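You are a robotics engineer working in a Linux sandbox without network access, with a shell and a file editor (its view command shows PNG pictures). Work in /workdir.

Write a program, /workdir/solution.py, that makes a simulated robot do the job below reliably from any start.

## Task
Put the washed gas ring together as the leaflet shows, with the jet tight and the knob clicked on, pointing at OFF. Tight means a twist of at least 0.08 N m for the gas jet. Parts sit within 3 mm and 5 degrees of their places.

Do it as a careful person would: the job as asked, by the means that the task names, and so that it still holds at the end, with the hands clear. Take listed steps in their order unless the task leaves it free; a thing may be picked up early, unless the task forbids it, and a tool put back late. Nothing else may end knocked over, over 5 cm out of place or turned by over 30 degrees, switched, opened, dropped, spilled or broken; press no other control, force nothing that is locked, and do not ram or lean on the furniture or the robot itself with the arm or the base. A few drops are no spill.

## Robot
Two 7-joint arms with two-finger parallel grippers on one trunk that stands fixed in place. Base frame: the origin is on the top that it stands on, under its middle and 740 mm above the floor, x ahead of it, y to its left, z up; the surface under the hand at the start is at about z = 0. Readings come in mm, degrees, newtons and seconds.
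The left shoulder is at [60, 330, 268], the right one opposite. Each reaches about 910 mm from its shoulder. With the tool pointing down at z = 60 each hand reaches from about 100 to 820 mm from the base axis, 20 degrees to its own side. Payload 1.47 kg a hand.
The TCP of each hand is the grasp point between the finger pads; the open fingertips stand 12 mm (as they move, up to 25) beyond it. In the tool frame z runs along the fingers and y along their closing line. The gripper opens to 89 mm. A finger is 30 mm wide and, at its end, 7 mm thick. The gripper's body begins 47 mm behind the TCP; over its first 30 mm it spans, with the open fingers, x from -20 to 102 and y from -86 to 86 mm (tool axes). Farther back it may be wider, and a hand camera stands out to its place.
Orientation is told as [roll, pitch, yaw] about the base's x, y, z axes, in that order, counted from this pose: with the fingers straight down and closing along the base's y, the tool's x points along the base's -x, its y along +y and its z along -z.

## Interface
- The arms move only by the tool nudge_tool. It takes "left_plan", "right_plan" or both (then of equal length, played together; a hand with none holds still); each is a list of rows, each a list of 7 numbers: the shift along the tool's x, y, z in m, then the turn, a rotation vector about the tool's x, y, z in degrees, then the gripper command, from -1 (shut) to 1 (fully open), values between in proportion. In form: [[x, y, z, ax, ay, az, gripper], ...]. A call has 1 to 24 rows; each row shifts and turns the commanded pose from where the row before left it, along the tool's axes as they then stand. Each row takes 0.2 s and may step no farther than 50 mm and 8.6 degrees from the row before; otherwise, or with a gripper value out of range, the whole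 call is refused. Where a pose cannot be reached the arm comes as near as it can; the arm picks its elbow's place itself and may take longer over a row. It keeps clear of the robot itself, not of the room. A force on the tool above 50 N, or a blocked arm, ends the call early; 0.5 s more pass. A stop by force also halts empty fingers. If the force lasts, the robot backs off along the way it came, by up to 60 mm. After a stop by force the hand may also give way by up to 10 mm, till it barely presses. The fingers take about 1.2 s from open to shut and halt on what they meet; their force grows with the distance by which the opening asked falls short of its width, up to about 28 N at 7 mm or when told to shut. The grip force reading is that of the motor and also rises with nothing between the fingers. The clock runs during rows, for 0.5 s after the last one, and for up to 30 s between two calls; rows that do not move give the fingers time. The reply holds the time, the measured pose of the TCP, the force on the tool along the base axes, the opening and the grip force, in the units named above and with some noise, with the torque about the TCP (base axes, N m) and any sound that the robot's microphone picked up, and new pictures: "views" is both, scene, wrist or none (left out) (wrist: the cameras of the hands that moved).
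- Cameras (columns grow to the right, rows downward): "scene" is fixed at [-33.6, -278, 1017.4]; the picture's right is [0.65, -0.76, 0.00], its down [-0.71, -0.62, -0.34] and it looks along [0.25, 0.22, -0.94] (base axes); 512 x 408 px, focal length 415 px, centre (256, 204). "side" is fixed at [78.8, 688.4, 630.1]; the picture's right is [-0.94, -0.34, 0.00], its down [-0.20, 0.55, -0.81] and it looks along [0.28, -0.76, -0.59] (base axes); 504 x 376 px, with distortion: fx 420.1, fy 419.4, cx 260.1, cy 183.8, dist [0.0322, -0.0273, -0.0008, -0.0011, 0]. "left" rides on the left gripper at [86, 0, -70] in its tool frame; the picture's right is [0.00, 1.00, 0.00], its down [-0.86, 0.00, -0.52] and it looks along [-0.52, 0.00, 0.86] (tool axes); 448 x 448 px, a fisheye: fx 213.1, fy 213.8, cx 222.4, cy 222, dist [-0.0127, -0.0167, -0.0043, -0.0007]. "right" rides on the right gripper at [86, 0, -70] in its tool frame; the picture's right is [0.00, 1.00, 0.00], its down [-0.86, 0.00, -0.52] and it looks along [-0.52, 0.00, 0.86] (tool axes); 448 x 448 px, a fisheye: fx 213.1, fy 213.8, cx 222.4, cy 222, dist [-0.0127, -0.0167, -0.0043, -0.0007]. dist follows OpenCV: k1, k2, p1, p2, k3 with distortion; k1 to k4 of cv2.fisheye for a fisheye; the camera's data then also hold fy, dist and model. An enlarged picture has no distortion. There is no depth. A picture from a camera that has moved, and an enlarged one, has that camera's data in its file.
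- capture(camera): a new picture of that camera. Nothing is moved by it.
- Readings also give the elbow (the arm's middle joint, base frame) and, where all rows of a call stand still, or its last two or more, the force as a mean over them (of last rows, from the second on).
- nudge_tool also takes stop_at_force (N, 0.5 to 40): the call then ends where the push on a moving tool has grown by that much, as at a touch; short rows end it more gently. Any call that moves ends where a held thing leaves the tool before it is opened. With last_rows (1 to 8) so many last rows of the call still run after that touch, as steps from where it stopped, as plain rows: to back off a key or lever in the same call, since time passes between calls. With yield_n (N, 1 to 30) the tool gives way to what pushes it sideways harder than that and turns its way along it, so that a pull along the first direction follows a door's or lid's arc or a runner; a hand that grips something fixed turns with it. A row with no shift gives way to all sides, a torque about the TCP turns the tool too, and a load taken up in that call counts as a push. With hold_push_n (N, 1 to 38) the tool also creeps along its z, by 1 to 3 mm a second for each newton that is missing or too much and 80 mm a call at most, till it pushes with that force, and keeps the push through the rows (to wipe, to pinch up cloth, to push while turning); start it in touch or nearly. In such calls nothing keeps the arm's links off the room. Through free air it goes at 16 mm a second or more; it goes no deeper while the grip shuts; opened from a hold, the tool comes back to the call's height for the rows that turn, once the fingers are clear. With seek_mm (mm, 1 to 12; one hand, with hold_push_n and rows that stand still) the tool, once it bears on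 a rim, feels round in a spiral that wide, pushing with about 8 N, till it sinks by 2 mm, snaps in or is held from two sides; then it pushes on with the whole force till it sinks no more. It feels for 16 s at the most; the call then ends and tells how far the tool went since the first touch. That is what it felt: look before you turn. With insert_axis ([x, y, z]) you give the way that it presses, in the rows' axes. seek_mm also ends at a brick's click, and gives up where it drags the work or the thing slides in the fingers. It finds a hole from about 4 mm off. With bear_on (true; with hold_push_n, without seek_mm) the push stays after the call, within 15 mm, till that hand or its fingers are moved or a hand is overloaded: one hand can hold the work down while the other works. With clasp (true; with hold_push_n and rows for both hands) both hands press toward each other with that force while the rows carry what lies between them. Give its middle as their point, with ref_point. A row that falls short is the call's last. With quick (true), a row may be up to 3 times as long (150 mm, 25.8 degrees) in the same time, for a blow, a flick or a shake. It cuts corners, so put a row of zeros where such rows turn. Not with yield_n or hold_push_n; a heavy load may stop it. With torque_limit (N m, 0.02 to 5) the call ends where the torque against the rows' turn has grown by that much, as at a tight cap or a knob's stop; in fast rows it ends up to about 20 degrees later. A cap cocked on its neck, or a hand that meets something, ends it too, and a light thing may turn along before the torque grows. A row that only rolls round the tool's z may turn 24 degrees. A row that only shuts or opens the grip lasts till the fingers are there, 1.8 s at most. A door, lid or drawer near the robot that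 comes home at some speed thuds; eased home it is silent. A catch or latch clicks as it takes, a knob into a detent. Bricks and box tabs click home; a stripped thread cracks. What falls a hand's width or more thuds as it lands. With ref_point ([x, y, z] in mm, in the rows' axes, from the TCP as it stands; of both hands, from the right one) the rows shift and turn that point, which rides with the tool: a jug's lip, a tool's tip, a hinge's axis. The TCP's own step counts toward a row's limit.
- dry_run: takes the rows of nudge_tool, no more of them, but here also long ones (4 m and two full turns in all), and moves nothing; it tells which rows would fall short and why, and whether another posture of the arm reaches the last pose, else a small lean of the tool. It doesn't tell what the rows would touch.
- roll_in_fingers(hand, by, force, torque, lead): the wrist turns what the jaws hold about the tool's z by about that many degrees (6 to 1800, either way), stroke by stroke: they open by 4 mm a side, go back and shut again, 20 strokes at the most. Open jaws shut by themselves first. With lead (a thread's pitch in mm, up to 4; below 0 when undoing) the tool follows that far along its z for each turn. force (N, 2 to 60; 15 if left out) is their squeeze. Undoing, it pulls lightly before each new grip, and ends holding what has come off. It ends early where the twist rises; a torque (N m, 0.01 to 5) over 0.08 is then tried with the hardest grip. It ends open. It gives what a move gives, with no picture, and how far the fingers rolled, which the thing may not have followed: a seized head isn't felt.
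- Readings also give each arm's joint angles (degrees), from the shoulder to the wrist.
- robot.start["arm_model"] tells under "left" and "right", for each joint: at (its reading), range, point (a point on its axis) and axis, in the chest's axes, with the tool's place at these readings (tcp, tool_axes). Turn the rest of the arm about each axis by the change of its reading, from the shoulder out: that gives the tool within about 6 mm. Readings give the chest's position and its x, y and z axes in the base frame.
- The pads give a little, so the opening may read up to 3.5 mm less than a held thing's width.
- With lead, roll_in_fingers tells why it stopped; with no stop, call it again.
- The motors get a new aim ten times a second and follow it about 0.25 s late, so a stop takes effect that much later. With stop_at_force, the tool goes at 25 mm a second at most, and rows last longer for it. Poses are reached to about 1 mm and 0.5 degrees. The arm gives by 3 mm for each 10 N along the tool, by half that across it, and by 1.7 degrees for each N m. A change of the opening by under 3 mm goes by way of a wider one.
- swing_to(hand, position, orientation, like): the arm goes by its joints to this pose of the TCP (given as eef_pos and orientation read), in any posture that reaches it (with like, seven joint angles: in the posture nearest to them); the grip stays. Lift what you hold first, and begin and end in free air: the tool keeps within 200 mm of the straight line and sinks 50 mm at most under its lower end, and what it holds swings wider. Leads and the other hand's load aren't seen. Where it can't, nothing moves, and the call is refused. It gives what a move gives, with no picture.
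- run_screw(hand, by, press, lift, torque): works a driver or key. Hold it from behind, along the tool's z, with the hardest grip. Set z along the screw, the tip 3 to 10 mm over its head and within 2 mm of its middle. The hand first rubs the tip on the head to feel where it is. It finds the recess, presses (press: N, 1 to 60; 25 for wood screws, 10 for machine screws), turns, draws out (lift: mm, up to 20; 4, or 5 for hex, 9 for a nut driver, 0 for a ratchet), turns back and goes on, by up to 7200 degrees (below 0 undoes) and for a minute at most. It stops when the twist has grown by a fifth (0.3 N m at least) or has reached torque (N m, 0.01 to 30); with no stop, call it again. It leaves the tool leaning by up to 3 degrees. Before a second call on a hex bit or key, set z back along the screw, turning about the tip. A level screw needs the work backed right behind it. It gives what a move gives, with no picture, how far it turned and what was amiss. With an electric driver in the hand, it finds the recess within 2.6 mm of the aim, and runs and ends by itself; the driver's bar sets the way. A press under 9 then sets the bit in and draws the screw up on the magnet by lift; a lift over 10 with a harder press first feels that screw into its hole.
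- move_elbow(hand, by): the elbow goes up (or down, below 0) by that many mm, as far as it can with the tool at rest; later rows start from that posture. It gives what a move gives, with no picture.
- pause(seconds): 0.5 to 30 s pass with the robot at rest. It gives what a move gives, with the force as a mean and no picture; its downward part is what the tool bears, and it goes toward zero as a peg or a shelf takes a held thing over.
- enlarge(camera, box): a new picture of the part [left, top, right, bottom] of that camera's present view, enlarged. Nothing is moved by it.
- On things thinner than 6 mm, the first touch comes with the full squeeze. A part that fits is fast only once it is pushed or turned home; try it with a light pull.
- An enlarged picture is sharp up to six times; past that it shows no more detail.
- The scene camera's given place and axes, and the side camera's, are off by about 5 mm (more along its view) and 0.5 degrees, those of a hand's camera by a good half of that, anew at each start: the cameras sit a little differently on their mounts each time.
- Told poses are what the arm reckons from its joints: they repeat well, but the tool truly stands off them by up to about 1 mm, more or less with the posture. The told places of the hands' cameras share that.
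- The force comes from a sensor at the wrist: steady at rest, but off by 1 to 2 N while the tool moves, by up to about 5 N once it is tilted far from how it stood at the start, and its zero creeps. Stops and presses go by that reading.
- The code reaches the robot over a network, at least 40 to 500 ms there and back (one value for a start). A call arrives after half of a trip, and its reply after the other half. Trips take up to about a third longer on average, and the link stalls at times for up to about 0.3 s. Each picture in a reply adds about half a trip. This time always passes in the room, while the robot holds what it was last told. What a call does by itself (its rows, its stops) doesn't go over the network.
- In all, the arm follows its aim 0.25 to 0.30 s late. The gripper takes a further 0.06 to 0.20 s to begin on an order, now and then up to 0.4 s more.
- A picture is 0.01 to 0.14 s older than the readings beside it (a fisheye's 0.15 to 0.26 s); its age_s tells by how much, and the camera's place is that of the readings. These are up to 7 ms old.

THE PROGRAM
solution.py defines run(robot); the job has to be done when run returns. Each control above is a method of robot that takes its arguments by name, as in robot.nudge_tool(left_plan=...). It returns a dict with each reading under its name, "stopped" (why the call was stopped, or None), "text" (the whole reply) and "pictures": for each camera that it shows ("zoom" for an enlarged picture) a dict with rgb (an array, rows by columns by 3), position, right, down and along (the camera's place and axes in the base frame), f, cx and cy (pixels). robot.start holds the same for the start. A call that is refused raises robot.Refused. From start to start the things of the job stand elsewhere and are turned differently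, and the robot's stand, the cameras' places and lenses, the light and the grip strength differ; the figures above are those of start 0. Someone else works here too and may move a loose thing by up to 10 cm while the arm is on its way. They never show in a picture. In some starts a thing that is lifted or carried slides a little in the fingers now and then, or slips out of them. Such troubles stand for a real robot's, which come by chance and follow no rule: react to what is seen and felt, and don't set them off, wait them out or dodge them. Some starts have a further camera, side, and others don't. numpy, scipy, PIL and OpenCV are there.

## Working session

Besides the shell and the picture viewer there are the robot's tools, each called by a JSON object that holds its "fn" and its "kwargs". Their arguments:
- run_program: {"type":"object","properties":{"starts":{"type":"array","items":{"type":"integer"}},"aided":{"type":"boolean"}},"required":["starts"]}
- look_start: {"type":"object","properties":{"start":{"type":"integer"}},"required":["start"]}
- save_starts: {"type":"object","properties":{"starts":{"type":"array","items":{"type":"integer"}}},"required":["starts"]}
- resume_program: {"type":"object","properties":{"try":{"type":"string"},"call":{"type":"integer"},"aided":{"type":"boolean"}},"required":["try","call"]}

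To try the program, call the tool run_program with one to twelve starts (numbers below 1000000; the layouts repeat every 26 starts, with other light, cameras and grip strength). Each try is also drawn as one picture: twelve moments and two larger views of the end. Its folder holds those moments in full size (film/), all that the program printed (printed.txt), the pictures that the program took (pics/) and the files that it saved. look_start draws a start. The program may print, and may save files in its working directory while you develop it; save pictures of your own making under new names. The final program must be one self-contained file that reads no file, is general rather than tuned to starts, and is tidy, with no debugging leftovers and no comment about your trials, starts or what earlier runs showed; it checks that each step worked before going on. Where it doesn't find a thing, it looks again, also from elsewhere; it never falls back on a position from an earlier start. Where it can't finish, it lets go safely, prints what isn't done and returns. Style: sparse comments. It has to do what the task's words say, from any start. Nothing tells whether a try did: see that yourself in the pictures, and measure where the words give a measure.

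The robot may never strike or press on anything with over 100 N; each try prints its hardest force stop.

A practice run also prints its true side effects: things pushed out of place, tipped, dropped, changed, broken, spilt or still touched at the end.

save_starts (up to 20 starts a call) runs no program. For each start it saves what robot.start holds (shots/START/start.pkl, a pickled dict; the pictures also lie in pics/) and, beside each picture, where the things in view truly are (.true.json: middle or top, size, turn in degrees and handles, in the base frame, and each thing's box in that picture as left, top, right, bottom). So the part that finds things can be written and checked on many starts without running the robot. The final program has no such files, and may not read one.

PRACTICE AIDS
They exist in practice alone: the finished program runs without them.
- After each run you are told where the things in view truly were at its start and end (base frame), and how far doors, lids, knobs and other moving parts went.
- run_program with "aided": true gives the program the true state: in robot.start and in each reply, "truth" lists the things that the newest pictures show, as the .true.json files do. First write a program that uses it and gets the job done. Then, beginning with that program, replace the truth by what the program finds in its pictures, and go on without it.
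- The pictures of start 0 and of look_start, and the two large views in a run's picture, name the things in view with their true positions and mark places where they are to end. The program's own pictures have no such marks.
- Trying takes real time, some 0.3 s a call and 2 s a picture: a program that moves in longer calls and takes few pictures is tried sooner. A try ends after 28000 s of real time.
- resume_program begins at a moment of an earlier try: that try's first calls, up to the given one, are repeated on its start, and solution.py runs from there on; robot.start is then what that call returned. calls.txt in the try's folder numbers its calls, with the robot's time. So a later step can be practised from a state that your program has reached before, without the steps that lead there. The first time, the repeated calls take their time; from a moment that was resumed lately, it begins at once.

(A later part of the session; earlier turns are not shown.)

```bash
cd /workdir && cat src/d_arm.py
```

```text
# ---------------------------------------------------------------- the arms

FULL_OPENING = 89.0
PARKING = {"left": (410, 40), "right": (390, -95)}


def tip_depth(opening):
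    """How far the fingertips stand beyond the TCP."""
    return np.sqrt(55 ** 2 - ((opening - 18) / 2) ** 2) - 30


@lru_cache(256)
def hand_shape(opening, with_camera=False):
    hand, half, tip = Shape("hand"), opening / 2, tip_depth(opening)
    for side in (np.eye(4), turn(z=180)):
        hand.box((-15.5, half, tip - 40), (15.5, half + 6.5, tip), side, 15)
        hand.box((-9, half, tip - 40), (9, half + 13, tip - 8), side, 15)
        hand.box((-15, half, -50), (15, half + 22, tip - 38), side, 15)
        hand.box((-14, half, -80), (14, 54 + 0.38 * opening, tip - 52), side, 15)
    hand.box((-28, -52, -85), (28, 52, -47), step=20).box((-38, -52, -260), (38, 52, -85), step=20)
    if with_camera:
        hand.box((-57, -18, -260), (0, 18, -84), step=20).box((0, -20, -260), (112, 20, -66), step=20)
        hand.box((-70, -70, -300), (70, 70, -200), step=35)
    return hand


def clearance(hand, tools, points):
    """The least distance, up to 20, between the points and the hand at any of these poses; below 0 inside it."""
    least = 20.0
    for tool in tools:
        local = carry(inverse(tool), points)
        local = local[np.all((local > hand.hull.min(0) - least) & (local < hand.hull.max(0) + least), 1)]
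        for into, low, high in hand.boxes:
            beyond = np.abs(carry(into, local) - (low + high) / 2) - (high - low) / 2
            beyond = beyond[np.all(beyond < least, 1)]
            distance = np.linalg.norm(np.maximum(beyond, 0), axis=1) + np.minimum(beyond.max(1), 0)
            least = distance.min(initial=least)
        if least < 0:
            break
    return least


def enlarged(robot, camera, whole, points):
    """The enlarged picture of a camera that takes in the points; `whole` is that camera's full view."""
    pixels = whole.project(points)
    low, high = pixels.min(0), pixels.max(0)
    if whole.model == "fisheye":
        low, high = np.clip(low, 65, 380), np.clip(high, 65, 380)
    half = np.maximum((high - low) / 2, whole.size / 12)
    middle = np.clip((low + high) / 2, half, whole.size - half)
    box = np.r_[np.maximum(middle - half, 0), np.minimum(middle + half, whole.size)]
    return robot.enlarge(camera=camera, box=[int(v) for v in box])["pictures"]["zoom"]


class Arm:
    def __init__(self, robot, side, readings):
        self.robot, self.side, self.readings = robot, side, readings
        model = robot.start["arm_model"][side]
        chest = np.array(robot.start["chest axes"]).T
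        self.shoulder = np.array(robot.start["chest position"]) + chest @ model["point"][0]
        self.wrist_sense = np.sign(np.dot(model["axis"][6], model["tool_axes"][2]))
        self.camera = View(robot.start["pictures"][side])
        self.lens = inverse(self.pose) @ self.camera.pose
        self.calibrated = self.parked = False
        self.asked, self.heard = FULL_OPENING, []
        self.aim, self.doubt = self.pose, np.eye(6) * 0.01

    def read(self, name):
        return np.array(self.readings[f"{self.side}_{name}"], float)

    @property
    def pose(self):
        pose = shift(*self.read("eef_pos"))
        pose[:3, :3] = Rotation.from_euler("xyz", self.read("orientation"), degrees=True).as_matrix()
        return pose @ DOWN

    @property
    def width(self):
        return float(self.read("grip_width"))

    @property
    def wound(self):
        """How far the wrist is turned; it can't pass through 0 or 360."""
        return 180 - self.wrist_sense * self.read("joint angles")[6]

    def polar(self, pose):
        """Radius, heading and height about the arm's base, then wrist turn (0 to 360), pitch and roll."""
        out = pose[:3, 3] - self.shoulder
        roll, pitch, yaw = Rotation.from_matrix((pose @ DOWN)[:3, :3]).as_euler("xyz", degrees=True)
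        return np.array([np.hypot(*out[:2]), bearing(out), pose[2, 3], (yaw - bearing(out)) % 360, pitch, roll])

    def unpolar(self, values):
        radius, heading, z, wrist, pitch, roll = values
        place = shift(*self.shoulder[:2], z) @ turn(z=heading) @ shift(radius)
        return place @ turn(z=wrist) @ turn(y=pitch) @ turn(x=roll) @ DOWN

    def strain(self, pose):
        """A rough cost of holding this pose; infinite where the arm surely can't."""
        span = np.linalg.norm(carry(pose, [0, 0, -247]) - self.shoulder)
        wound = abs(self.polar(pose)[3] - 180)
        if not 160 < span < 715 or wound > 172:
            return np.inf
        return max(0, 250 - span) / 20 + max(0, span - 640) / 20 + max(0, wound - 140) / 10

    def effort(self, pose):
        return self.strain(pose) + abs(self.polar(pose)[3] - self.wound) / 200

    def ends(self, goal):
        here, there = self.polar(self.aim), self.polar(goal)
        here[3] = self.wound + wrap(here[3] - self.wound)
        return here, there

    def low_route(self, goal, load, obstacles):
        """Poses on which the hand and its load (points about the TCP) just clear what lies under them."""
        here, there = self.ends(goal)
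        n = int(max(apart(self.aim, goal) / 25, np.abs(there - here)[3:].max() / 15, 1))
        way = np.linspace(here, there, n + 1)
        ground = np.zeros((500, 500), np.float32)
        np.maximum.at(ground, tuple((obstacles[:, :2] // 5).astype(int).T), obstacles[:, 2])
        ground = cv2.dilate(np.roll(ground, 250, (0, 1)), cv2.getStructuringElement(cv2.MORPH_ELLIPSE, (7, 7)))
        moving = np.r_[load, hand_shape(self.width, True).hull]
        for values in way:
            points = carry(self.unpolar(values), moving)
            values[2] += 8 + (ground[tuple((points[:, :2] // 5).astype(int).T + 250)] - points[:, 2]).max()
        way[:, 2] = maximum_filter1d(way[:, 2], 3)
        way[-1, 2] = max(way[-1, 2], there[2])
        return [*map(self.unpolar, way), goal]

    def route(self, goal, height):
        """Poses that lead up, round the arm's base with the wrist within its range, and down to the goal."""
        here, there = self.ends(goal)
        if np.all(np.abs(there - here)[[0, 1, 3]] < (25, 4, 12)):
            return [goal]
        ends = [np.r_[end[:2], max(end[2], height, 280 * self.parked), end[3:]] for end in (here, there)]
        lifts = [np.r_[end[:2], min(end[2] + 50, top[2]), end[3:]] for end, top in zip((here, there), ends)]
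        for end in ends:
            end[0] = max(end[0], 200)
        n = int(np.ceil(np.max(np.abs(ends[1] - ends[0])[[1, 3]] / (25, 60)) + 1e-6))
        way = [lifts[0], *(ends[0] + (ends[1] - ends[0]) * k / n for k in range(n + 1)), lifts[1]]
        return [*map(self.unpolar, way), goal]

    def rows(self, poses, step=45.0, angle=8.0):
        rows, here = [], self.aim
        command = float(np.clip(2 * self.asked / FULL_OPENING - 1, -1, 1))
        for goal in poses:
            change = untwist(inverse(here) @ goal)
            n = int(np.ceil(max(np.linalg.norm(change[:3]) / step, np.linalg.norm(change[3:]) / angle, 1e-6)))
            for k in range(n):
                along = carry(turn(*-change[3:] * k / n), change[:3] / n)
                rows.append([*map(float, along / 1000), *map(float, change[3:] / n), command])
            here = goal
        return rows

    def can_follow(self, poses):
        some = [poses[k] for k in np.unique(np.linspace(0, len(poses) - 1, 24).round().astype(int))]
        reply = self.robot.dry_run(**{f"{self.side}_plan": self.rows(some, 1e4, 1e4)})
        return "short" not in reply["text"]

    def note(self, reply, slack=None):
        """Takes in a reply. Rows go on from the commanded pose, which is not told, so a Kalman filter follows it."""
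        self.readings.update(reply)
        self.heard += re.findall(r"heard: (.*)", reply["text"])
        miss = np.r_[self.pose[:3, 3] - self.aim[:3, 3], untwist(self.pose @ inverse(self.aim))[3:]]
        lever = np.eye(6)
        lever[:3, 3:] = np.radians(np.cross(self.pose[:3, 3], np.eye(3)))
        doubt = lever @ self.doubt @ lever.T + np.diag([0.08] * 3 + [0.01] * 3) ** 2
        if slack is not None:
            doubt[:3, :3] += slack
        noise = np.diag([0.35] * 3 + [0.25] * 3) ** 2
        if miss @ np.linalg.solve(doubt + noise, miss) > 40:
            doubt += np.eye(6) * 1e4
        gain = doubt @ inverse(doubt + noise)
        step = gain @ miss
        self.aim = shift(*self.aim[:3, 3] + step[:3]) @ turn(*step[3:]) @ shift(*-self.aim[:3, 3]) @ self.aim
        self.doubt = inverse(lever) @ (doubt - gain @ doubt) @ inverse(lever).T
        return reply["stopped"]

    def play(self, rows, **options):
        """Runs the rows and tells why they were stopped, if they were."""
        for first in range(0, len(rows), 24):
            reply = self.robot.nudge_tool(**{f"{self.side}_plan": rows[first:first + 24]}, **options)
            way = -self.aim[:3, 3]
            for row in rows[first:first + 24]:
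                self.aim = self.aim @ twist(np.multiply(row[:6], [1000] * 3 + [1] * 3))
            way += self.aim[:3, 3]
            slack = np.eye(3) * 100 if "hold_push_n" in options else np.outer(way, way) * bool(reply["stopped"])
            if self.note(reply, slack):
                return reply["stopped"]
        return None

    def still(self, count=1):
        return self.rows([self.aim]) * count

    def follow(self, poses, step=45.0):
        for way in (poses, poses[-1:]):
            stopped = self.play(self.rows(way, step) + self.still())
            miss = untwist(inverse(self.pose) @ poses[-1])
            distance, angle = np.linalg.norm(miss.reshape(2, 3), axis=1)
            if stopped or distance > 15:
                break
            if distance < 2.5 and angle < 2:
                return
        raise Trouble(f"the {self.side} arm did not arrive ({stopped or 'out of reach'})")

    def travel(self, goal, height):
        way, self.parked = self.route(goal, height), False
        self.follow(way)

    def feel(self, goal, force, step=4.0):
        """Goes to the goal slowly and tells whether it touched something on the way."""
        return self.play(self.rows([goal], step), stop_at_force=force)

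    def push(self, force, **options):
        """Bears straight down with this force."""
        axis = [float(v) for v in -self.aim[2, :3]]
        return self.play(self.still(8), hold_push_n=force, insert_axis=axis, **options)

    def rise(self, by, step=45.0):
        return self.play(self.rows([shift(z=by) @ self.aim], step))

    def grip(self, opening):
        self.asked = float(np.clip(opening, 0, FULL_OPENING))
        self.play(self.still())

    def raise_elbow(self):
        self.note(self.robot.move_elbow(hand=self.side, by=300))

    def look(self, points):
        """An enlarged view of the points from the hand's camera."""
        self.camera.pose = self.pose @ self.lens
        picture = enlarged(self.robot, self.side, self.camera, points)
        return View(picture, self.camera.pose, [(hand_shape(self.width), self.pose)])

    def park(self):
        """Takes the hand out of the scene camera's way and the other arm's."""
        if not self.parked:
            self.raise_elbow()
            self.travel(self.unpolar([*PARKING[self.side], 340, np.clip(self.wound, 40, 320), 0, 0]), 320)
            self.parked = True
```

```bash
cd /workdir && sed -n 1,340p src/e_job.py
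```

```text
# ---------------------------------------------------------------- grips

# The fingers close along y on `width`, and open by `gap` on each side. A grip with a y takes a round part by its wall.
Grip = namedtuple("Grip", "x y z width gap roll turns")
ROUND = range(0, 360, 15)
GRIPS = {  # for fitting a part; z is the height of the fingertips
    DISH: Grip(0, 63.1, 7, 6, 7, -16, ROUND),
    JET: Grip(0, 0, 3, 17.6, 8, 0, ROUND),
    TUBE: Grip(0, 0, 8, 28, 8, 0, ROUND),
    HEAD: Grip(0, 0, 14.5, 40, 3.5, 0, ROUND),
    RING: Grip(0, 43.9, 7, 16, 6, 0, ROUND),
    COVER: Grip(0, 42.7, 4.5, 22.6, 5, 0, ROUND),
    CROWN: Grip(0, 0, 10.5, 50, 6, 0, ROUND),
    CAP: Grip(0, 0, 6.5, 54, 6, 0, ROUND),
    SUPPORT: Grip(8, 0, 50, 10, 8, 0, (0, 180)),
    KNOB: Grip(0, 0, 13.5, 11.6, 8, 0, (0, 180)),
}
PINCHES = {  # for moving a part, however it lies; z is the height of the middle of the touch
    DISH: [Grip(0, 64.9, 13, 6, 7, -16, ROUND)],
    JET: [Grip(0, 0, z, 17.6, 6, 0, ROUND) for z in (7.5, 11)],
    TUBE: [Grip(0, 0, z, 28, 6, 0, ROUND) for z in (13, 22)],
    HEAD: [Grip(0, 0, z, 40, 3.5, 0, ROUND) for z in (19.5, 3)],
    RING: [Grip(0, 44.5, 6, 15, 6, 0, ROUND)],
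    COVER: [Grip(0, 43.5, 8.5, 21.5, 6, 0, ROUND)],
    CROWN: [Grip(0, 0, 8, 50, 5, 0, ROUND)],
    CAP: [Grip(0, 0, 10.4, 54, 5, 0, ROUND)],
    KNOB: [Grip(0, 0, 5.3, 36, 5, 0, ROUND), Grip(0, 0, 19.5, 11.6, 6, 0, (0, 180))],
    SUPPORT: [Grip(23, 0, 66, 62, 5, 0, (90, 270)), Grip(0, 0, 35, 70, 5, 90, (0, 180)),
              *[Grip(0, 0, z, 16, 5, 0, (90, 270)) for z in (14, 36)],
              *[Grip(x, 0, z, 10, 6, 0, (0, 180)) for x, z in ((8, 60), (0, 25), (35, 65))]],
}
LEANS = [(0, 0), (15, 0), (15, 8), (25, 0), (35, 0), (45, 0), (52, 1.5), (58, 3.5)]
# From a tilt up to this, a part that is let go falls upright.
RIGHTS_ITSELF = {DISH: 60, JET: 25, TUBE: 20, HEAD: 75, RING: 75, COVER: 75, CROWN: 55, CAP: 75, KNOB: 45, SUPPORT: 3}


def grip_frames(grip):
    for yaw, flip in product(grip.turns, (0, 180) if grip.y else (0,)):
        yield shift(grip.x) @ turn(z=yaw) @ shift(0, grip.y, grip.z) @ turn(x=grip.roll) @ turn(z=flip)


def fingers(grip, lean=0.0, back=0.0):
    """The tool's pose in a frame whose floor the lowest corner of the fingertips touches."""
    corner = 15.5 * np.sin(np.radians(abs(lean)))
    tips = shift(np.sign(lean) * (back - corner), 0, corner) @ turn(y=lean)
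    return tips @ shift(z=tip_depth(grip.width)) @ DOWN


def opening(grip):
    return grip.width + 2 * grip.gap


def drawn_back(tool, by):
    """The tool raised as steeply as it can be with its pads staying in their planes."""
    way = np.array([0, 0, 1]) - tool[2, 1] * tool[:3, 1]
    return shift(*by * way / np.linalg.norm(way)) @ tool


def insertable(grasp):
    """Whether a support that is held like this can be stood in a socket."""
    return lowest(hand_shape(20, True), grasp) > 21 and tilt(grasp @ DOWN) < 50


def laid_down(part, grip, grasp):
    """The pose on the table, as near to upright as the hand allows, of a part that is held like this."""
    axis = np.r_[grasp[:2, 1], 0] / (np.linalg.norm(grasp[:2, 1]) + 1e-9)
    if part is SUPPORT:
        poses = [turn(x=90), turn(x=-90)]
    else:
        angles = [*range(0, RIGHTS_ITSELF[part] + 1, 5), *([90] if part in (JET, TUBE, CROWN, KNOB) else []), 180]
        poses = [turn(*axis * angle * side) for angle in angles for side in (1, -1)]
    for pose in poses:
        pose = shift(z=-lowest(part, pose)) @ pose
        if tilt(pose @ grasp @ DOWN) < 72:
            gap = max(2 - lowest(hand_shape(opening(grip), True), pose @ grasp), 0)
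            if gap < 4 + tilt(pose) / 10:
                return shift(z=gap) @ pose
    return None


def pinches(part, pose, outward):
    """(cost, grip, grasp) for the ways to take a part as it lies; those that let it be stood upright are cheapest."""
    up = np.r_[0.05 * outward[:2] / np.linalg.norm(outward[:2]), 1] @ pose[:3, :3]
    for grip in PINCHES[part]:
        for frame in grip_frames(grip):
            frame = turn(z=bearing(up)) @ frame if grip.turns is ROUND else frame
            x, slope, z = (pose @ frame)[2, :3]
            frame = frame @ turn(y=np.degrees(np.arctan2(x, z)))
            for depth, (lean, back), side in product((2.5, 4, 6, 9), LEANS, (1, -1)) if abs(slope) < 0.8 else ():
                grasp = frame @ shift(z=-depth) @ fingers(grip, side * lean, back)
                if lowest(hand_shape(opening(grip), True), pose @ grasp) < 0.8 or (lean, side) == (0, -1):
                    continue
                cost = tilt(pose @ grasp @ DOWN) / 12 + 8 / depth + 4 * abs(slope)
                if part is SUPPORT and insertable(grasp):
                    yield cost + tilt(grasp @ DOWN) / 12, grip, grasp
                elif (end := laid_down(part, grip, grasp)) is not None:
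                    share = tilt(end) / RIGHTS_ITSELF[part]
                    cost += tilt(end @ grasp @ DOWN) / 20 + lowest(part, end) / 3
                    yield cost + (5 * share if share < 1.01 else 20 + tilt(end) / 8), grip, grasp


# ---------------------------------------------------------------- the job

# A part goes `depth` deep into its seat, is pressed on towards `beyond` past it, and is let go `short` of it.
Step = namedtuple("Step", "part seat depth short beyond", defaults=(0, 5))
LEAFLET = [
    Step(DISH, shift(z=58), 6),
    Step(JET, shift(z=64), 10, short=4),
    Step(TUBE, shift(z=64), 19),
    Step(HEAD, shift(z=74), 20),
    Step(RING, shift(z=87), 6),
    Step(COVER, shift(z=94.5), 5),
    Step(CROWN, shift(z=92), 6, short=3.8, beyond=-3.8),  # any lower, the opening fingers would lift the cover
    Step(CAP, shift(z=102), 6),
    *[Step(SUPPORT, socket @ SAG, 19) for socket in SOCKETS],
    Step(KNOB, SPINDLE @ shift(z=2), 12),
]
FLAT = (2, 2, 0.01, 0.01, 0.01, 2)
COLUMN = np.concatenate([Shape("column").circle(30, z).points / (30, 30, 1) for z in range(10, 340, 15)])
ARM_BASE = COLUMN * np.where(COLUMN[:, 2:] < 45, (84, 84, 1), (65, 65, 1))


def square(centre, half, z=0.0):
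    return grid([-half, -half, z], [half, half, z], 2 * half) + (*centre[:2], 0)


def alike(a, b, within):
    return np.abs(untwist(inverse(a) @ b)).max() < within


class Thing:
    """A part and where it is; it moves with its parent, which is another thing or an arm."""

    def __init__(self, part, local=None, parent=None):
        self.part, self.local, self.parent = part, local, parent
        self.lost, self.fallen, self.grip = parent is None, False, None

    @property
    def pose(self):
        if self.parent is None:
            return self.local
        return None if self.parent.pose is None else self.parent.pose @ self.local

    def put(self, pose, parent=None):
        self.local, self.parent = pose if parent is None else inverse(parent.pose) @ pose, parent
        self.lost = False

    def drop(self):
        """From now on it may lie anywhere and any way up."""
        self.put(self.pose)
        self.lost = self.fallen = True

    @property
    def points(self):
        return carry(self.pose, self.part.hull)

    @property
    def middle(self):
        return carry(self.pose, self.part.middle)


class Job:
    def __init__(self, robot):
        readings = dict(robot.start)
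        self.robot = robot
        self.arms = [Arm(robot, side, readings) for side in ("right", "left")]
        self.body, self.holder = Thing(BODY), Thing(HOLDER)
        self.things = [self.body, self.holder, *[Thing(SUPPORT, slot @ SAG, self.holder) for slot in SLOTS]]
        self.things += [Thing(step.part) for step in LEAFLET if step.part is not SUPPORT]
        self.done, self.bare, self.shunned = [], [], []
        self.scene_fix = np.eye(4)

    # -------- the room

    def others(self, thing):
        return [other for other in self.things if other is not thing and other.pose is not None]

    def known(self, thing):
        """(shape, pose) pairs of all that stands on the table but this thing."""
        return [(other.part, other.pose) for other in self.others(thing)] + [(STAND, self.body.pose)]

    def terrain(self, thing):
        return np.concatenate([carry(pose, shape.hull) for shape, pose in self.known(thing)])

    def obstacles(self, thing):
        bases = [ARM_BASE + (*arm.shoulder[:2], 0) for arm in self.arms]
        return np.concatenate([self.terrain(thing), *bases, COLUMN * (30, 30, 1)])

    def over_body(self, pose):
        x, y = (inverse(self.body.pose) @ pose)[:2, 3]
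        return -142 < x < 98 and abs(y) < 102

    def could_rest(self, thing, pose):
        """Whether the thing would lie on something, and in nothing."""
        def sunk(z):
            points = carry(shift(z=z) @ pose, thing.part.hull)
            inside = [shape.solid(carry(inverse(at), points)) for shape, at in self.known(thing)[:-1]]
            return np.any([points[:, 2] < 0, *inside], 0).mean()

        return sunk(2.5) < 0.03 and sunk(-4) > 0

    def height(self):
        """The TCP's height at which the hand and its load pass over everything."""
        top, hang = 85, 35
        for thing in self.others(None):
            if thing.parent is self.arm:
                hang = max(hang, self.arm.pose[2, 3] - thing.points[:, 2].min())
            else:
                top = max(top, thing.points[:, 2].max())
        return top + hang + 15

    def bring(self, thing, goal):
        """Carries the held thing low, so that it doesn't fall far if it slips."""
        arm = self.arm
        way = arm.low_route(goal, carry(thing.local, thing.part.hull), self.terrain(thing))
        arm.follow(way if arm.can_follow(way) else arm.route(goal, self.height()))

    def choose(self, options, points):
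        """The answer of the cheapest (cost, tool, opening, answer) that is clear of the points and in reach."""
        arm, roomy, refused = self.arm, [], []
        options = [(cost + arm.effort(tool), tool, *rest) for cost, tool, *rest in options]
        for cost, tool, width, answer in sorted(options, key=lambda option: option[0]):
            if np.isfinite(cost) and len(roomy) < 150:
                hand = hand_shape(width, True)
                room = clearance(hand, [drawn_back(tool, by) for by in (0, 12, 30, 60)], points)
                if room > 0.2 and lowest(hand, tool) > 0.5:
                    roomy.append((cost + 8 / room + 3 * sum(alike(tool, bad, 20) for bad in self.shunned), tool, answer))
        for _, tool, answer in sorted(roomy, key=lambda option: option[0]):
            if len(refused) < 25 and not any(alike(tool, bad, 6) for bad in refused):
                if arm.can_follow([*arm.route(drawn_back(tool, 55), self.height()), tool]):
                    return answer
                refused.append(tool)
        return None

    # -------- looking

    def view(self, thing, margin):
        points = thing.points
        view = self.arm.look(np.concatenate([points + offset for offset in square((0, 0), margin)]))
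        view.hiding += [(other.part, other.pose) for other in self.others(thing) if apart(other.pose, thing.pose) < 220]
        return view

    def scene_views(self):
        for arm in self.arms:
            arm.park()
        whole = View(self.robot.capture(camera="scene")["pictures"]["scene"])
        if self.body.pose is None:
            return [(whole, (400, 0), 500)]
        whole.pose, views = self.scene_fix @ whole.pose, []
        for centre in grid([-250, -265], [40, 265], 300) + self.body.pose[:2, 3]:
            views.append((View(enlarged(self.robot, "scene", whole, square(centre, 190)), whole.pose), centre, 230))
        return views

    def hand_views(self, centre, count=1, half=150, z=0.0):
        """Views of what lies round the centre from a hand's camera, each from another side."""
        views = []
        for arm in self.arms:
            aims = [(back / 60, shift(*centre[:2], 250) @ turn(z=yaw) @ shift(-back) @ DOWN)
                    for yaw in range(0, 360, 30) for back in (30, 80, 130, 180)]
            aims = [(cost + arm.effort(aim), aim) for cost, aim in aims
                    if np.hypot(*aim[:2, 3]) > 170 and arm.polar(aim)[0] > 200 and 40 < aim[0, 3] < 560]
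            for cost, aim in sorted(aims, key=lambda item: item[0]):
                if np.isfinite(cost) and all(apart(aim @ arm.lens, view.pose) > 140 for view in views):
                    if arm is not self.arm or arm.parked:
                        self.use(arm)
                    if arm.can_follow(arm.route(aim, 250)):
                        arm.asked = FULL_OPENING
                        arm.travel(aim, 250)
                        views.append(arm.look(square(centre, half, z)))
                if len(views) == count:
                    return views
            if len(views) > 1:
                break
        return views

    def places(self, near):
        """Places to look from that cover the bench, the nearest first."""
        middle = (400, -100) if self.body.pose is None else self.body.pose[:2, 3]
        return sorted(grid([-300, -330], [60, 330], 220) + middle, key=lambda place: np.linalg.norm(place - near[:2]))

    def recognise(self, thing, views):
        """Takes the best sighting on the table as the thing's place."""
        part, sure = thing.part, 0.42
        if thing is self.holder:
            part, sure = make_holder([other.local for other in self.things if other.parent is thing]), 0.36
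        fits = [found for view, centre, radius in views for found in spot(view, part, centre, radius)]
        for found in sorted(fits, key=lambda found: -found.score):
            if found.score > sure and (thing is self.body or not self.over_body(found.pose)):
                thing.put(found.pose)
                return True
        return False

    def search(self, things):
        """Looks for upright things where they were, from the scene camera, and then from place to place."""
        were = [thing.pose[:2, 3] for thing in things if thing.pose is not None]
        for place in [*were, None, *self.places(self.arms[0].shoulder)]:
            if not things:
                return
            views = self.scene_views() if place is None else [(view, place, 200) for view in self.hand_views(place)]
            things = [thing for thing in things if not self.recognise(thing, views)]
        if things:
            raise Trouble("cannot find the " + " or the ".join(thing.part.name for thing in things))

    def survey(self, thing, centre, radius, step):
        """Views of a place from three sides, and the poses in which the thing may lie there."""
        views = self.hand_views(centre, 3, min(radius + thing.part.size, 150), centre[2] if len(centre) > 2 else 0)
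        for view in views:
            view.hiding += self.known(thing)
        return views, rummage(views, thing.part, centre, radius, step) if views else []

    def make_out(self, thing, centre):
        """Takes a close look for a fallen thing, and notes its pose if it is there."""
        views, guesses = self.survey(thing, centre, 30, 20 if thing.part.spin else 15)
        fits = [found for found in settle(views, thing.part, guesses) if self.could_rest(thing, found.pose)]
        if fits and len(views) > 1:
            thing.put(right_way_up(thing.part, fits[0].pose))
        return not thing.lost

    def trace(self, thing):
        """Finds a fallen thing."""
        last, tried = thing.middle, []
        for place in [last, *self.places(last)]:
            spots = [carry(pose, thing.part.middle) for pose in self.survey(thing, place[:2], 200, 30)[1]]
            quota = len(tried) + 3
            for centre in [*spots[:2], last, *spots[2:]]:
                if len(tried) < quota and all(np.linalg.norm((centre - old)[:2]) > 25 for old in tried):
                    tried.append(centre)
                    if self.make_out(thing, centre):
                        return
        raise Hopeless(f"cannot find the {thing.part.name}")

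    def use(self, arm):
        """Gives the bench to this arm; the first time, its camera is calibrated on the body."""
        for other in self.arms:
            if other is not arm:
                other.park()
        self.arm = arm
```

```bash
cd /workdir && sed -n 341,660p src/e_job.py; cat z_debug.py
```

```text
        arm.raise_elbow()
        if not arm.calibrated and not self.body.lost:
            self.calibrate()

    def calibrate(self):
        arm, views = self.arm, []
        arm.asked = FULL_OPENING
        for k, wrist in enumerate((50, 115, 180, 245, 310)[::1 if arm.wound < 180 else -1]):
            place = arm.polar(self.body.pose @ shift(-20, 45 * (-1) ** k, max(170, self.height())))
            arm.travel(arm.unpolar([min(place[0], 620), *place[1:3], wrist, 0, 0]), place[2])
            views.append(arm.look(carry(self.body.pose, square((-20, 0), 100, 58))))
            views[-1].hiding += [(other.part, other.pose) for other in self.done]
        rough = [pose for _, pose in find(views[0], BODY, self.body.pose[:2, 3], 80, most=2)]
        starts = [pose @ shift(z=z) @ turn(z=a) for pose, z, a in product(rough, range(-12, 13, 4), range(-2, 3))]
        fits = [fit(views[:1], BODY, pose, (4, 4, 3, 0.5, 0.5, 1), 8) for pose in starts]
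        first = max(fits, key=lambda found: found.score, default=Fit(self.body.pose, 0, 0, []))
        fits = [fit([view], BODY, level(first.pose), (5, 5, 2, 0.5, 0.5, 1), 14) for view in views]
        fits = [found for found in fits if found.score > max(0.45, 0.8 * first.score)]
        if len(fits) < 3:
            raise Trouble("cannot make out the gas ring's body")
        correction, pose = calibrate(fits, level(first.pose, 0))
        arm.lens, arm.calibrated = arm.lens @ correction, True
        self.scene_fix = shift(*(pose - self.body.pose)[:2, 3]) @ self.scene_fix
        self.body.put(pose)
        arm.raise_elbow()

    def sight(self, thing, doubt=5):
        """Refines the place of a thing that is under the hand."""
        view = self.view(thing, doubt + 3)
        fits = [fit([view], thing.part, thing.pose, (0.7, 0.7, 0.7, 1, 1, 1) if thing.fallen else FLAT, 5)]
        if doubt > 5 and not thing.fallen:
            turns = bearing(thing.pose[:2, 0]) + (np.arange(-6, 7, 3) if len(thing.part.turns) > 1 else np.zeros(1))
            for _, pose in find(view, thing.part, thing.pose[:2, 3], doubt, thing.pose[2, 3], turns, 1):
                pose = turned_to_mark(view, pose) if thing.part is KNOB else pose
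                fits.append(fit([view], thing.part, pose @ inverse(level(thing.pose)) @ thing.pose, FLAT, 3))
        found = max(fits, key=lambda found: found.score)
        if found.score < (0.3 if thing.fallen else 0.4):
            (thing.parent or thing).lost = True
            raise Trouble(f"the {thing.part.name} is not where it was")
        thing.put(found.pose, thing.parent)

    def holds(self, thing):
        return thing.parent is self.arm and self.arm.width > max(thing.grip.width - 5, 2)

    def inspect_load(self, thing):
        """Measures how the thing sits in the fingers, where it may have slid or swung; False if it can't."""
        if not self.holds(thing):
            raise Trouble(f"the {thing.part.name} has slipped out of the fingers")
        view, tool, freedom = self.view(thing, 10), self.arm.pose, (2, 2, 1, 2, 2, 2)
        found = fit([view], thing.part, thing.pose, freedom, 4)
        if found.score < 0.55:
            pads = tool @ shift(z=tip_depth(thing.grip.width) - 4)
            for drop, swing in product((0, 3, 6, 10, 14), (0, -7, 7, -15, 15, -25, 25)):
                start = pads @ turn(y=swing) @ inverse(pads) @ shift(z=-drop) @ thing.pose
                other = fit([view], thing.part, start, freedom, 3)
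                found = other if other.score > found.score + 0.02 else found
        if found.score > 0.36:
            thing.put(found.pose, self.arm)
        return found.score > 0.36

    def fits_seat(self, part, pose, step):
        off = inverse(self.body.pose @ step.seat) @ pose
        low = off[2, 3] < (1.6 if part in (JET, KNOB) else 2.8)
        straight = tilt(off) < 4 and (not part.spin or abs(bearing(off[:2, 0])) < 4.5)
        return low and straight and np.hypot(*off[:2, 3]) < 2.8

    def is_seated(self, thing, step):
        part, seat = thing.part, self.body.pose @ step.seat
        thing.put(seat if part.spin else seat @ turn(z=bearing(thing.pose[:2, 0])), self.body)
        view = self.view(thing, 10)
        found = fit([view], part, thing.pose, (1, 1, 2, 2, 2, 3), 4)
        marked = part is not KNOB or alike(turned_to_mark(view, found.pose), found.pose, 15)
        return found.score > 0.4 and marked and self.fits_seat(part, found.pose, step)

    # -------- handling

    def take(self, thing, ways, points):
        """Picks the thing up in one of the (cost, grip, grasp) ways, clear of the points; False if this arm can't."""
        arm = self.arm
        for _ in range(3):
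            was = thing.pose
            own = thing.points if thing.fallen else np.zeros((0, 3))
            way = self.choose([(cost, was @ grasp, opening(grip), (grip, grasp)) for cost, grip, grasp in ways],
                              np.r_[points, own])
            if way is None:
                return False
            thing.grip, grasp = way
            arm.asked = opening(thing.grip)
            arm.travel(drawn_back(was @ grasp, 55), self.height())
            self.sight(thing, 20)
            if alike(was, thing.pose, 6) and arm.can_follow([thing.pose @ grasp]):
                break
        else:
            return False
        clear = min(thing.points[:, 2].max() - lowest(hand_shape(arm.asked), thing.pose @ grasp) + 5, 40)
        arm.follow([drawn_back(thing.pose @ grasp, by) for by in (55, clear)])
        self.sight(thing)
        self.shunned.append(thing.pose @ grasp)
        arm.follow([drawn_back(thing.pose @ grasp, clear)])
        if arm.feel(thing.pose @ grasp, 8, 2.5):
            raise Trouble(f"the fingers met something over the {thing.part.name}")
        arm.grip(0)
        if not max(thing.grip.width - 5, 2) < arm.width < thing.grip.width + 2.5:
            raise Trouble(f"the fingers missed the {thing.part.name}")
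        if thing.parent is None and not thing.fallen:
            self.bare.append(thing.pose)
        lift = 30 if thing.parent is self.holder else 10
        thing.put(thing.pose, arm)
        arm.follow([shift(z=lift) @ arm.aim], 10)
        if not self.inspect_load(thing):
            raise Trouble(f"the {thing.part.name} sits badly in the fingers")
        self.shunned.pop()
        return True

    def release(self, thing, parent):
        arm = self.arm
        arm.grip(thing.grip.width + min(2 * thing.grip.gap, 7))
        thing.put(thing.pose, parent)
        thing.fallen = False
        away = arm.aim @ shift(z=-70) if 30 < tilt(thing.pose) < 80 else shift(z=40) @ arm.aim
        arm.play(arm.rows([away], 15))

    def insert(self, thing, parent, seats, depth, short=0, beyond=5):
        """Lowers the held thing into one of the parent's (cost, seat) pairs."""
        arm = self.arm

        def goal(seat, above):
            return shift(z=above) @ parent.pose @ seat @ inverse(thing.local)

        def stuck():
            return thing.pose[2, 3] > (parent.pose @ seat)[2, 3] + short + 1.5

        options = [(cost, goal(seat, short + 3), thing.grip.width + 6, seat) for cost, seat in seats]
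        seat = self.choose(options, self.obstacles(thing))
        if seat is None:
            raise Trouble(f"the arm cannot bring the {thing.part.name} to its place")
        self.bring(thing, goal(seat, depth + 12))
        for _ in range(3):
            self.sight(parent)
            if not self.inspect_load(thing):
                break
            arm.follow([goal(seat, depth + 12)])
            if not arm.feel(goal(seat, depth + 3), 8):
                arm.feel(goal(seat, -beyond), 8, 1.0)
            if stuck() and self.inspect_load(thing) and stuck():
                arm.push(12, seek_mm=3)
                if beyond < 0:
                    arm.rise(max(goal(seat, short)[2, 3] - arm.aim[2, 3], 0))
            if not self.holds(thing):
                break
            if not stuck() or self.inspect_load(thing) and not stuck():
                return
            arm.follow([shift(z=goal(seat, depth + 12)[2, 3] - arm.aim[2, 3]) @ arm.aim], 10)
        raise Trouble(f"the {thing.part.name} does not go into its place")

    def tighten(self):
        for _ in range(3):
            reply = self.robot.roll_in_fingers(hand=self.arm.side, by=1800, force=15, torque=0.15, lead=1.0)
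            stopped = self.arm.note(reply)
            if stopped and "torque" in stopped:
                return
        raise Trouble("the gas jet does not tighten")

    def click_on(self):
        if not self.arm.heard:
            self.arm.push(25)

    def seat(self, thing, step):
        seats = [(0, step.seat @ turn(z=yaw)) for yaw in ((0,) if thing.part.spin else ROUND)]
        self.arm.heard.clear()
        self.insert(thing, self.body, seats, *step[2:])
        if thing.part is JET:
            self.tighten()
        if thing.part is KNOB:
            self.click_on()
        self.release(thing, self.body)
        if not self.is_seated(thing, step):
            raise Trouble(f"the {thing.part.name} does not sit right")

    def free_spots(self, thing, margin):
        """(cost, pose) pairs of bare spots on the table where the main hand can take the thing from above."""
        tree, spots = cKDTree(self.obstacles(thing)[:, :2]), []
        known = [shift(*pose[:2, 3]) for pose in self.bare]
        for k, pose in enumerate(known + [self.body.pose @ shift(*p) for p in grid([-270, -280], [40, 280], 20)]):
            room = tree.query(pose[:2, 3])[0] - thing.part.size
            if room > 15 and 270 < self.arms[0].polar(pose)[0] < 600 and np.hypot(*pose[:2, 3]) > 220:
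                cost = apart(pose, thing.pose) / 300 + margin / min(room, 70) + (k >= len(known))
                spots.append((cost, shift(*pose[:2, 3])))
        picked = []
        for cost, pose in sorted(spots, key=lambda spot: spot[0]):
            if len(picked) < 8 and all(apart(pose, other) > 50 for _, other in picked):
                picked.append((cost, pose))
        return picked

    def hindrance(self, pose, points):
        """What it would cost the main hand to take a lying thing, leaning towards its top."""
        tool = shift(*pose[:2, 3], 15) @ turn(z=bearing(-pose[:2, 2])) @ turn(y=-55) @ shift(z=20) @ DOWN
        return min(self.arms[0].strain(tool), 10) + 10 * (clearance(hand_shape(60, True), [tool], points) < 5)

    def set_down(self, thing):
        """Puts the held thing, upright if the grip allows, where the main hand can take it from above."""
        arm, part, grasp = self.arm, thing.part, inverse(thing.local)
        if part is SUPPORT and insertable(grasp):
            taken = [other.local for other in self.things if other.parent is self.holder]
            seats = [(yaw / 180 - self.arms[0].polar(self.holder.pose @ slot)[0] / 25, slot @ turn(z=yaw) @ SAG)
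                     for slot, yaw in product(SLOTS, (0, 180)) if all(apart(slot, other) > 20 for other in taken)]
            self.insert(thing, self.holder, seats, 20)
            return self.release(thing, self.holder)
        rest, points, options = laid_down(part, thing.grip, grasp), self.obstacles(thing), []
        if rest is None:
            rest = shift(z=-min(lowest(part, thing.pose), lowest(hand_shape(arm.width), arm.pose) - 2)) @ thing.pose
        rest = shift(*-carry(rest, part.middle)[:2]) @ rest
        lying = RIGHTS_ITSELF[part] + 1 < tilt(rest) < 120
        for (cost, place), yaw in product(self.free_spots(thing, 60 + 3 * tilt(rest)), range(0, 360, 20)):
            pose = place @ turn(z=yaw) @ rest
            cost += abs(wrap(arm.polar(pose @ grasp)[3] - arm.wound)) / 200
            cost += self.hindrance(pose, points) if lying else 0
            options.append((cost, pose @ grasp, thing.grip.width + 7, pose))
        pose = self.choose(options, points)
        if pose is None:
            raise Trouble(f"no room to put the {part.name} down")
        self.bring(thing, shift(z=10) @ pose @ grasp)
        seen = self.inspect_load(thing)
        above = min(lowest(part, thing.pose) + 4, lowest(hand_shape(thing.grip.width + 7, True), arm.pose) - 1)
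        arm.feel(shift(z=-above) @ arm.aim, 5, 1.0)
        self.release(thing, None)
        if seen and tilt(thing.pose) < 6 and thing.pose[2, 3] < 3:
            thing.put(level(thing.pose, 0))
        else:
            thing.drop()

    def bring_out(self, thing):
        """Moves a thing that the main hand can't take for fitting, with another grip or with the other hand."""
        for arm in self.arms:
            self.use(arm)
            if self.take(thing, list(pinches(thing.part, thing.pose, thing.middle - arm.shoulder)), self.obstacles(thing)):
                return self.set_down(thing)
        raise Trouble(f"cannot reach the {thing.part.name}")

    def back_off(self, thing, again):
        """Clears the hand after a trouble, unless it holds the thing."""
        arm = self.arm
        if not self.holds(thing):
            if again or thing.parent in (arm, self.body):
                thing.drop()
            (thing.parent or thing).lost = True
            if thing.grip and arm.width < opening(thing.grip) - 1:
                arm.grip(max(arm.width + 6, opening(thing.grip)))
        arm.play(arm.rows([drawn_back(arm.aim, 30)], 15))

    def fitting_ways(self, thing, step):
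        """(cost, grip, grasp) for the ways to take the thing for its seat."""
        grip, seat, ways = GRIPS[step.part], self.body.pose @ step.seat, []
        for k, frame in enumerate(grip_frames(grip)):
            grasp = frame @ fingers(grip)
            cost = self.arms[0].strain(seat @ grasp) + 3.5 * k * (step.part is SUPPORT) if step.part.spin else 0
            if tilt(thing.pose) < 40:
                ways.append((cost + tilt(thing.pose @ grasp @ DOWN) / 10, grip, grasp))
        return ways

    def fit_part(self, step):
        spare = [thing for thing in self.things if thing.part is step.part and thing not in self.done]
        thing, troubles = max(spare, key=lambda thing: self.arms[0].polar(thing.pose)[0]), []
        if thing.parent is self.holder and len(spare) == len(SLOTS):
            self.holder.lost = True
        for _ in range(12):
            try:
                if self.holds(thing):
                    self.set_down(thing)
                self.search([other for other in self.things if other.lost and not other.fallen])
                if thing.lost:
                    self.trace(thing)
                    if step.part not in (JET, KNOB) and self.fits_seat(step.part, thing.pose, step):
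                        thing.put(thing.pose, self.body)
                        return self.done.append(thing)
                self.use(self.arms[0])
                if self.take(thing, self.fitting_ways(thing, step), self.obstacles(thing)):
                    self.seat(thing, step)
                    return self.done.append(thing)
                self.bring_out(thing)
            except Trouble as trouble:
                self.back_off(thing, str(trouble) in troubles)
                troubles.append(str(trouble))
        raise Hopeless(troubles[-1] if troubles else f"cannot stand the {step.part.name} upright")

    def work(self):
        self.search([self.body])
        self.arms.sort(key=lambda arm: np.linalg.norm(arm.shoulder[:2] - self.body.pose[:2, 3]))
        self.use(self.arms[0])
        self.search([thing for thing in self.things if thing.lost])
        for step in LEAFLET:
            self.fit_part(step)

    def leave(self):
        for thing in self.things:
            if self.holds(thing):
                try:
                    self.set_down(thing)
                except Trouble:
                    self.arm.feel(shift(z=-self.arm.aim[2, 3]) @ self.arm.aim, 6, 2.0)
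                    self.release(thing, None)
        for arm in self.arms:
            with suppress(Trouble):
                arm.park()


def run(robot):
    job = Job(robot)
    try:
        job.work()
    except (Trouble, Hopeless, robot.Refused) as trouble:
        print(f"Stopped: {trouble}. Not fitted:", ", ".join(step.part.name for step in LEAFLET[len(job.done):]))
    else:
        print("The gas ring is together.")
    job.leave()


# ================= DEBUG (not part of the final program)
import time as _time, traceback as _tb, pickle as _pickle
np.set_printoptions(suppress=True, precision=2, linewidth=200)
_LOG = []
_TRUTH = []
_N = [0]
_J = [None]


def _log(*a):
    t = _J[0].arms[0].readings.get("t", 0) if _J[0] else 0
    with open("log.txt", "a") as f:
        print(f"[{_N[0]:3d} {t:6.1f}]", *a, file=f)


class _Robot:
    def __init__(self, robot):
        self._r, self.start, self.Refused = robot, robot.start, robot.Refused

    def __getattr__(self, name):
        def call(**k):
            r = getattr(self._r, name)(**k)
            _N[0] += 1
            for t in r.get('truth') or []:
                _TRUTH.append((_N[0], t))
            opts = {a: b for a, b in k.items() if "plan" not in a}
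            side = "left" if "left_plan" in k or k.get("hand") == "left" else "right"
            if name == "dry_run":
                if "short" in r["text"]:
                    _log("   dry_run", side, r["text"][:230].replace("\n", " "))
            elif name not in ("enlarge", "capture"):
                extra = [l for l in r["text"].split("\n") if not re.match(r"(left_|right_|chest|t:|left joints|right joints)", l)]
                _log("  ", name, side[0], len(k.get(side + "_plan", [])), opts or "", np.array(r[side + "_eef_pos"]), np.array(r[side + "_orientation"]), "F", np.array(r[side + "_contact_force"]),
                     "T", np.array(r[side + "_wrist_torque"]), "w", r[side + "_grip_width"], "E", int(r[side + "_elbow"][2]), "|", " ".join(extra)[:400])
            return r
        return call


def _overlay(view, shape, pose, name):
    im = cv2.resize((255 * (view.rgb / 255) ** 0.7).astype(np.uint8), None, fx=1.5, fy=1.5, interpolation=cv2.INTER_CUBIC)
    pass
    for u in view.edges(shape, pose)[1]:
        cv2.circle(im, tuple(np.round(((u + .5) * 1.5 - .5) * 8).astype(int)), 7, (0, 255, 0), -1, cv2.LINE_AA, 3)
    cv2.imwrite(name, im[:, :, ::-1], [cv2.IMWRITE_JPEG_QUALITY, 88])


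_fit0 = fit


def fit(views, shape, pose, freedom, reach=3.0):
    import sys
    f = _fit0(views, shape, pose, freedom, reach)
    who = sys._getframe(1).f_code.co_name
    if who not in ("spot", "settle", "<listcomp>", "<genexpr>", "calibrate") and not (who == "inspect_load" and reach == 3):
        j = _J[0]
        rel = untwist(inverse(j.body.pose) @ f.pose) if j.body.pose is not None else ""
        _log(f" FIT {who} {shape.name} score {f.score:.2f} n {f.count} change(tool)", (lambda d: np.r_[j.arm.pose[:3, :3].T @ (f.pose[:3, 3] - pose[:3, 3]), j.arm.pose[:3, :3].T @ pose[:3, :3] @ d[3:]])(untwist(inverse(pose) @ f.pose)), "in body", rel)
        tag = f"f{_N[0]:03d}_{who}_{shape.name.split()[-1]}"
        _overlay(views[0], shape, f.pose, tag + ".jpg")
        v = views[0]
        _pickle.dump(dict(rgb=v.rgb.astype(np.float16), pose=v.pose, focal=v.focal, centre=v.centre, tool=j.arm.pose, width=j.arm.width, start=pose, end=f.pose, name=shape.name, body=j.body.pose,
                          hiding=[(s.name, p) for s, p in v.hiding]), open(tag + ".pkl", "wb"))
    return f


def _wrap(cls, name):
    old = getattr(cls, name)

    def new(self, *a, **k):
        def show(x):
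            if isinstance(x, Thing):
                return x.part.name + ("" if x.pose is None else str(untwist(x.pose)))
            if isinstance(x, Step):
                return x.part.name
            if isinstance(x, Arm):
                return x.side
            if isinstance(x, np.ndarray) and x.shape == (4, 4):
                return str(untwist(x))
            if isinstance(x, list) and x and isinstance(x[0], Thing):
                return str([t.part.name for t in x])
            if isinstance(x, (bool, type(None), float, int)) or isinstance(x, np.ndarray) and x.size < 4:
                return str(x)
            return "."
        _log(">", name, *map(show, a))
        try:
            r = old(self, *a, **k)
        except Trouble as e:
            _log("! TROUBLE in", name, e)
            raise
        _log("<", name, *[show(x) for x in a if isinstance(x, Thing)], "=", show(r))
        return r
    setattr(cls, name, new)


for _n in "search calibrate take seat release tighten click_on fit_part choose recognise hand_views back_off set_down bring_out insert is_seated leave trace make_out".split():
    if hasattr(Job, _n):
        _wrap(Job, _n)
_spot0 = spot


def spot(view, part, centre, radius, *a, **k):
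    fits = _spot0(view, part, centre, radius, *a, **k)
    good = [f for f in fits if f.score > 0.28]
    if good:
        _log("   spot", part.name, [(round(float(f.score), 2), untwist(f.pose)[[0, 1, 2, 5]].round().tolist()) for f in good])
    return fits


_note0 = Arm.note


def _note(self, reply, slack=None):
    before = self.aim
    r = _note0(self, reply, slack)
    _log("      aim: step", untwist(self.aim)[:3] - untwist(before)[:3], "miss", self.pose[:3, 3] - self.aim[:3, 3], untwist(self.pose @ inverse(self.aim))[3:])
    return r


Arm.note = _note
_init0 = Job.__init__


def _init(self, robot):
    _init0(self, robot)
    _J[0] = self


Job.__init__ = _init
_run0 = run


def run(robot):
    try:
        _run0(_Robot(robot))
    except Exception:
        _log(_tb.format_exc())
        print(_tb.format_exc()[-200:])


def _save(job, index):
    parents = {id(t): ("t", i) for i, t in enumerate(job.things)}
    parents.update({id(a): ("a", i) for i, a in enumerate(job.arms)})
    arms = [{k: (v.__dict__ if k == "camera" else v) for k, v in a.__dict__.items() if k not in ("robot", "readings")} for a in job.arms]
    things = [(t.local, parents.get(id(t.parent)), t.lost, t.grip and tuple(t.grip)) for t in job.things]
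    _pickle.dump(dict(arms=arms, things=things, index=index, arm=job.arms.index(job.arm), n=_N[0], done=[job.things.index(t) for t in job.done],
                      extra={k: v for k, v in job.__dict__.items() if k in ("bare", "shunned", "scene_fix")}), open(f"state{index:02d}_{_N[0]}.pkl", "wb"))


def _load(robot, path):
    d = _pickle.load(open(path, "rb"))
    class R:
        start = _pickle.load(open("/workdir/shots/16/start.pkl", "rb"))
    job, readings = Job(R), dict(robot.start)
    job.robot = robot
    job.__dict__.update(d["extra"])
    for a, state in zip(job.arms, d["arms"]):
        a.__dict__.update(state); a.robot, a.readings = robot, readings
        a.camera = View.__new__(View); a.camera.__dict__.update(state["camera"])
    job.arm = job.arms[d["arm"]]
    for t, (local, p, lost, grip) in zip(job.things, d["things"]):
        t.local, t.lost, t.grip, t.parent = local, lost, grip and Grip(*grip), p and (job.things if p[0] == "t" else job.arms)[p[1]]
    job.done = [job.things[i] for i in d["done"]]
    _J[0], _N[0] = job, d["n"]
    return job, d["index"]


_fit_part0 = Job.fit_part


def _fit_part(self, step):
    _save(self, len(self.done))
    return _fit_part0(self, step)


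Job.fit_part = _fit_part
if "RESUME" in globals():
    def _run0(robot):
        job, index = _load(robot, RESUME)
        if "EXPERIMENT" in globals():
            return EXPERIMENT(job)
        try:
            for step in LEAFLET[index:globals().get("UNTIL", 99)]:
                job.fit_part(step)
        except (Trouble, Hopeless) as e:
            print("Stopped", e)
        job.leave()


def NOTE(found, evidence):
    _log(f"      guess score {found.score:.2f} ev {evidence:.1f} n {found.count} tilt {tilt(found.pose):.0f}", untwist(found.pose))


_survey0 = Job.survey


def _survey(self, thing, centre, radius, step):
    n0 = _N[0]; t0 = _time.time()
    views, guesses = _survey0(self, thing, centre, radius, step)
    truth = list({tuple(t["centre"]): t for n, t in _TRUTH if n > n0 and t["name"] == thing.part.name}.values())
    _log("SURVEY", thing.part.name, np.array(centre), radius, len(views), f"{_time.time() - t0:.0f}s", "best", [carry(g, thing.part.middle).round().tolist() for g in guesses[:2]], "truth", [(t["centre"], t.get("tilt", 0)) for t in truth])
    data = [dict(rgb=v.rgb.astype(np.float16), pose=v.pose, focal=v.focal, centre=v.centre, hiding=[(s.name, p) for s, p in v.hiding], width=89) for v in views]
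    _pickle.dump(dict(name=thing.part.name, centre=centre, radius=radius, views=data, truth=truth, guesses=guesses, body=self.body.pose), open(f"survey{_N[0]:03d}.pkl", "wb"))
    return views, guesses


Job.survey = _survey
_take0 = Job.take


def _take(self, thing, ways, points):
    r = _take0(self, thing, ways, points)
    if r:
        _log("   TOOK", thing.part.name, "w", thing.grip.width, "z", thing.grip.z, "tool tilt", round(tilt(self.arm.pose @ DOWN)), "part tilt", round(tilt(thing.pose)))
    return r


Job.take = _take
if "DROPS" in globals():
    import random as _random
    _bring0 = Job.bring
    _dropped = []

    def _bring(self, thing, goal):
        import sys
        arm, rng = self.arm, _random.Random(int(goal[0, 3] * 1000))
        if thing in _dropped or rng.random() > DROPS.get(thing.part.name.split()[-1], 0):
            return _bring0(self, thing, goal)
        _dropped.append(thing)
        rows = arm.rows(arm.low_route(goal, carry(thing.local, thing.part.hull), self.terrain(thing)))
        cut = max(rng.randrange(len(rows) // 3, len(rows)) - 2, 0)
        arm.asked = arm.width + 5
        arm.play([r if i < cut else r[:6] + [2 * arm.asked / 89 - 1] for i, r in enumerate(rows)][:cut + 4])
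        arm.play(arm.still(2))
        arm.rise(30)
        arm.grip(0)
        raise Trouble("DROPPED ON PURPOSE")

    Job.bring = _bring
```

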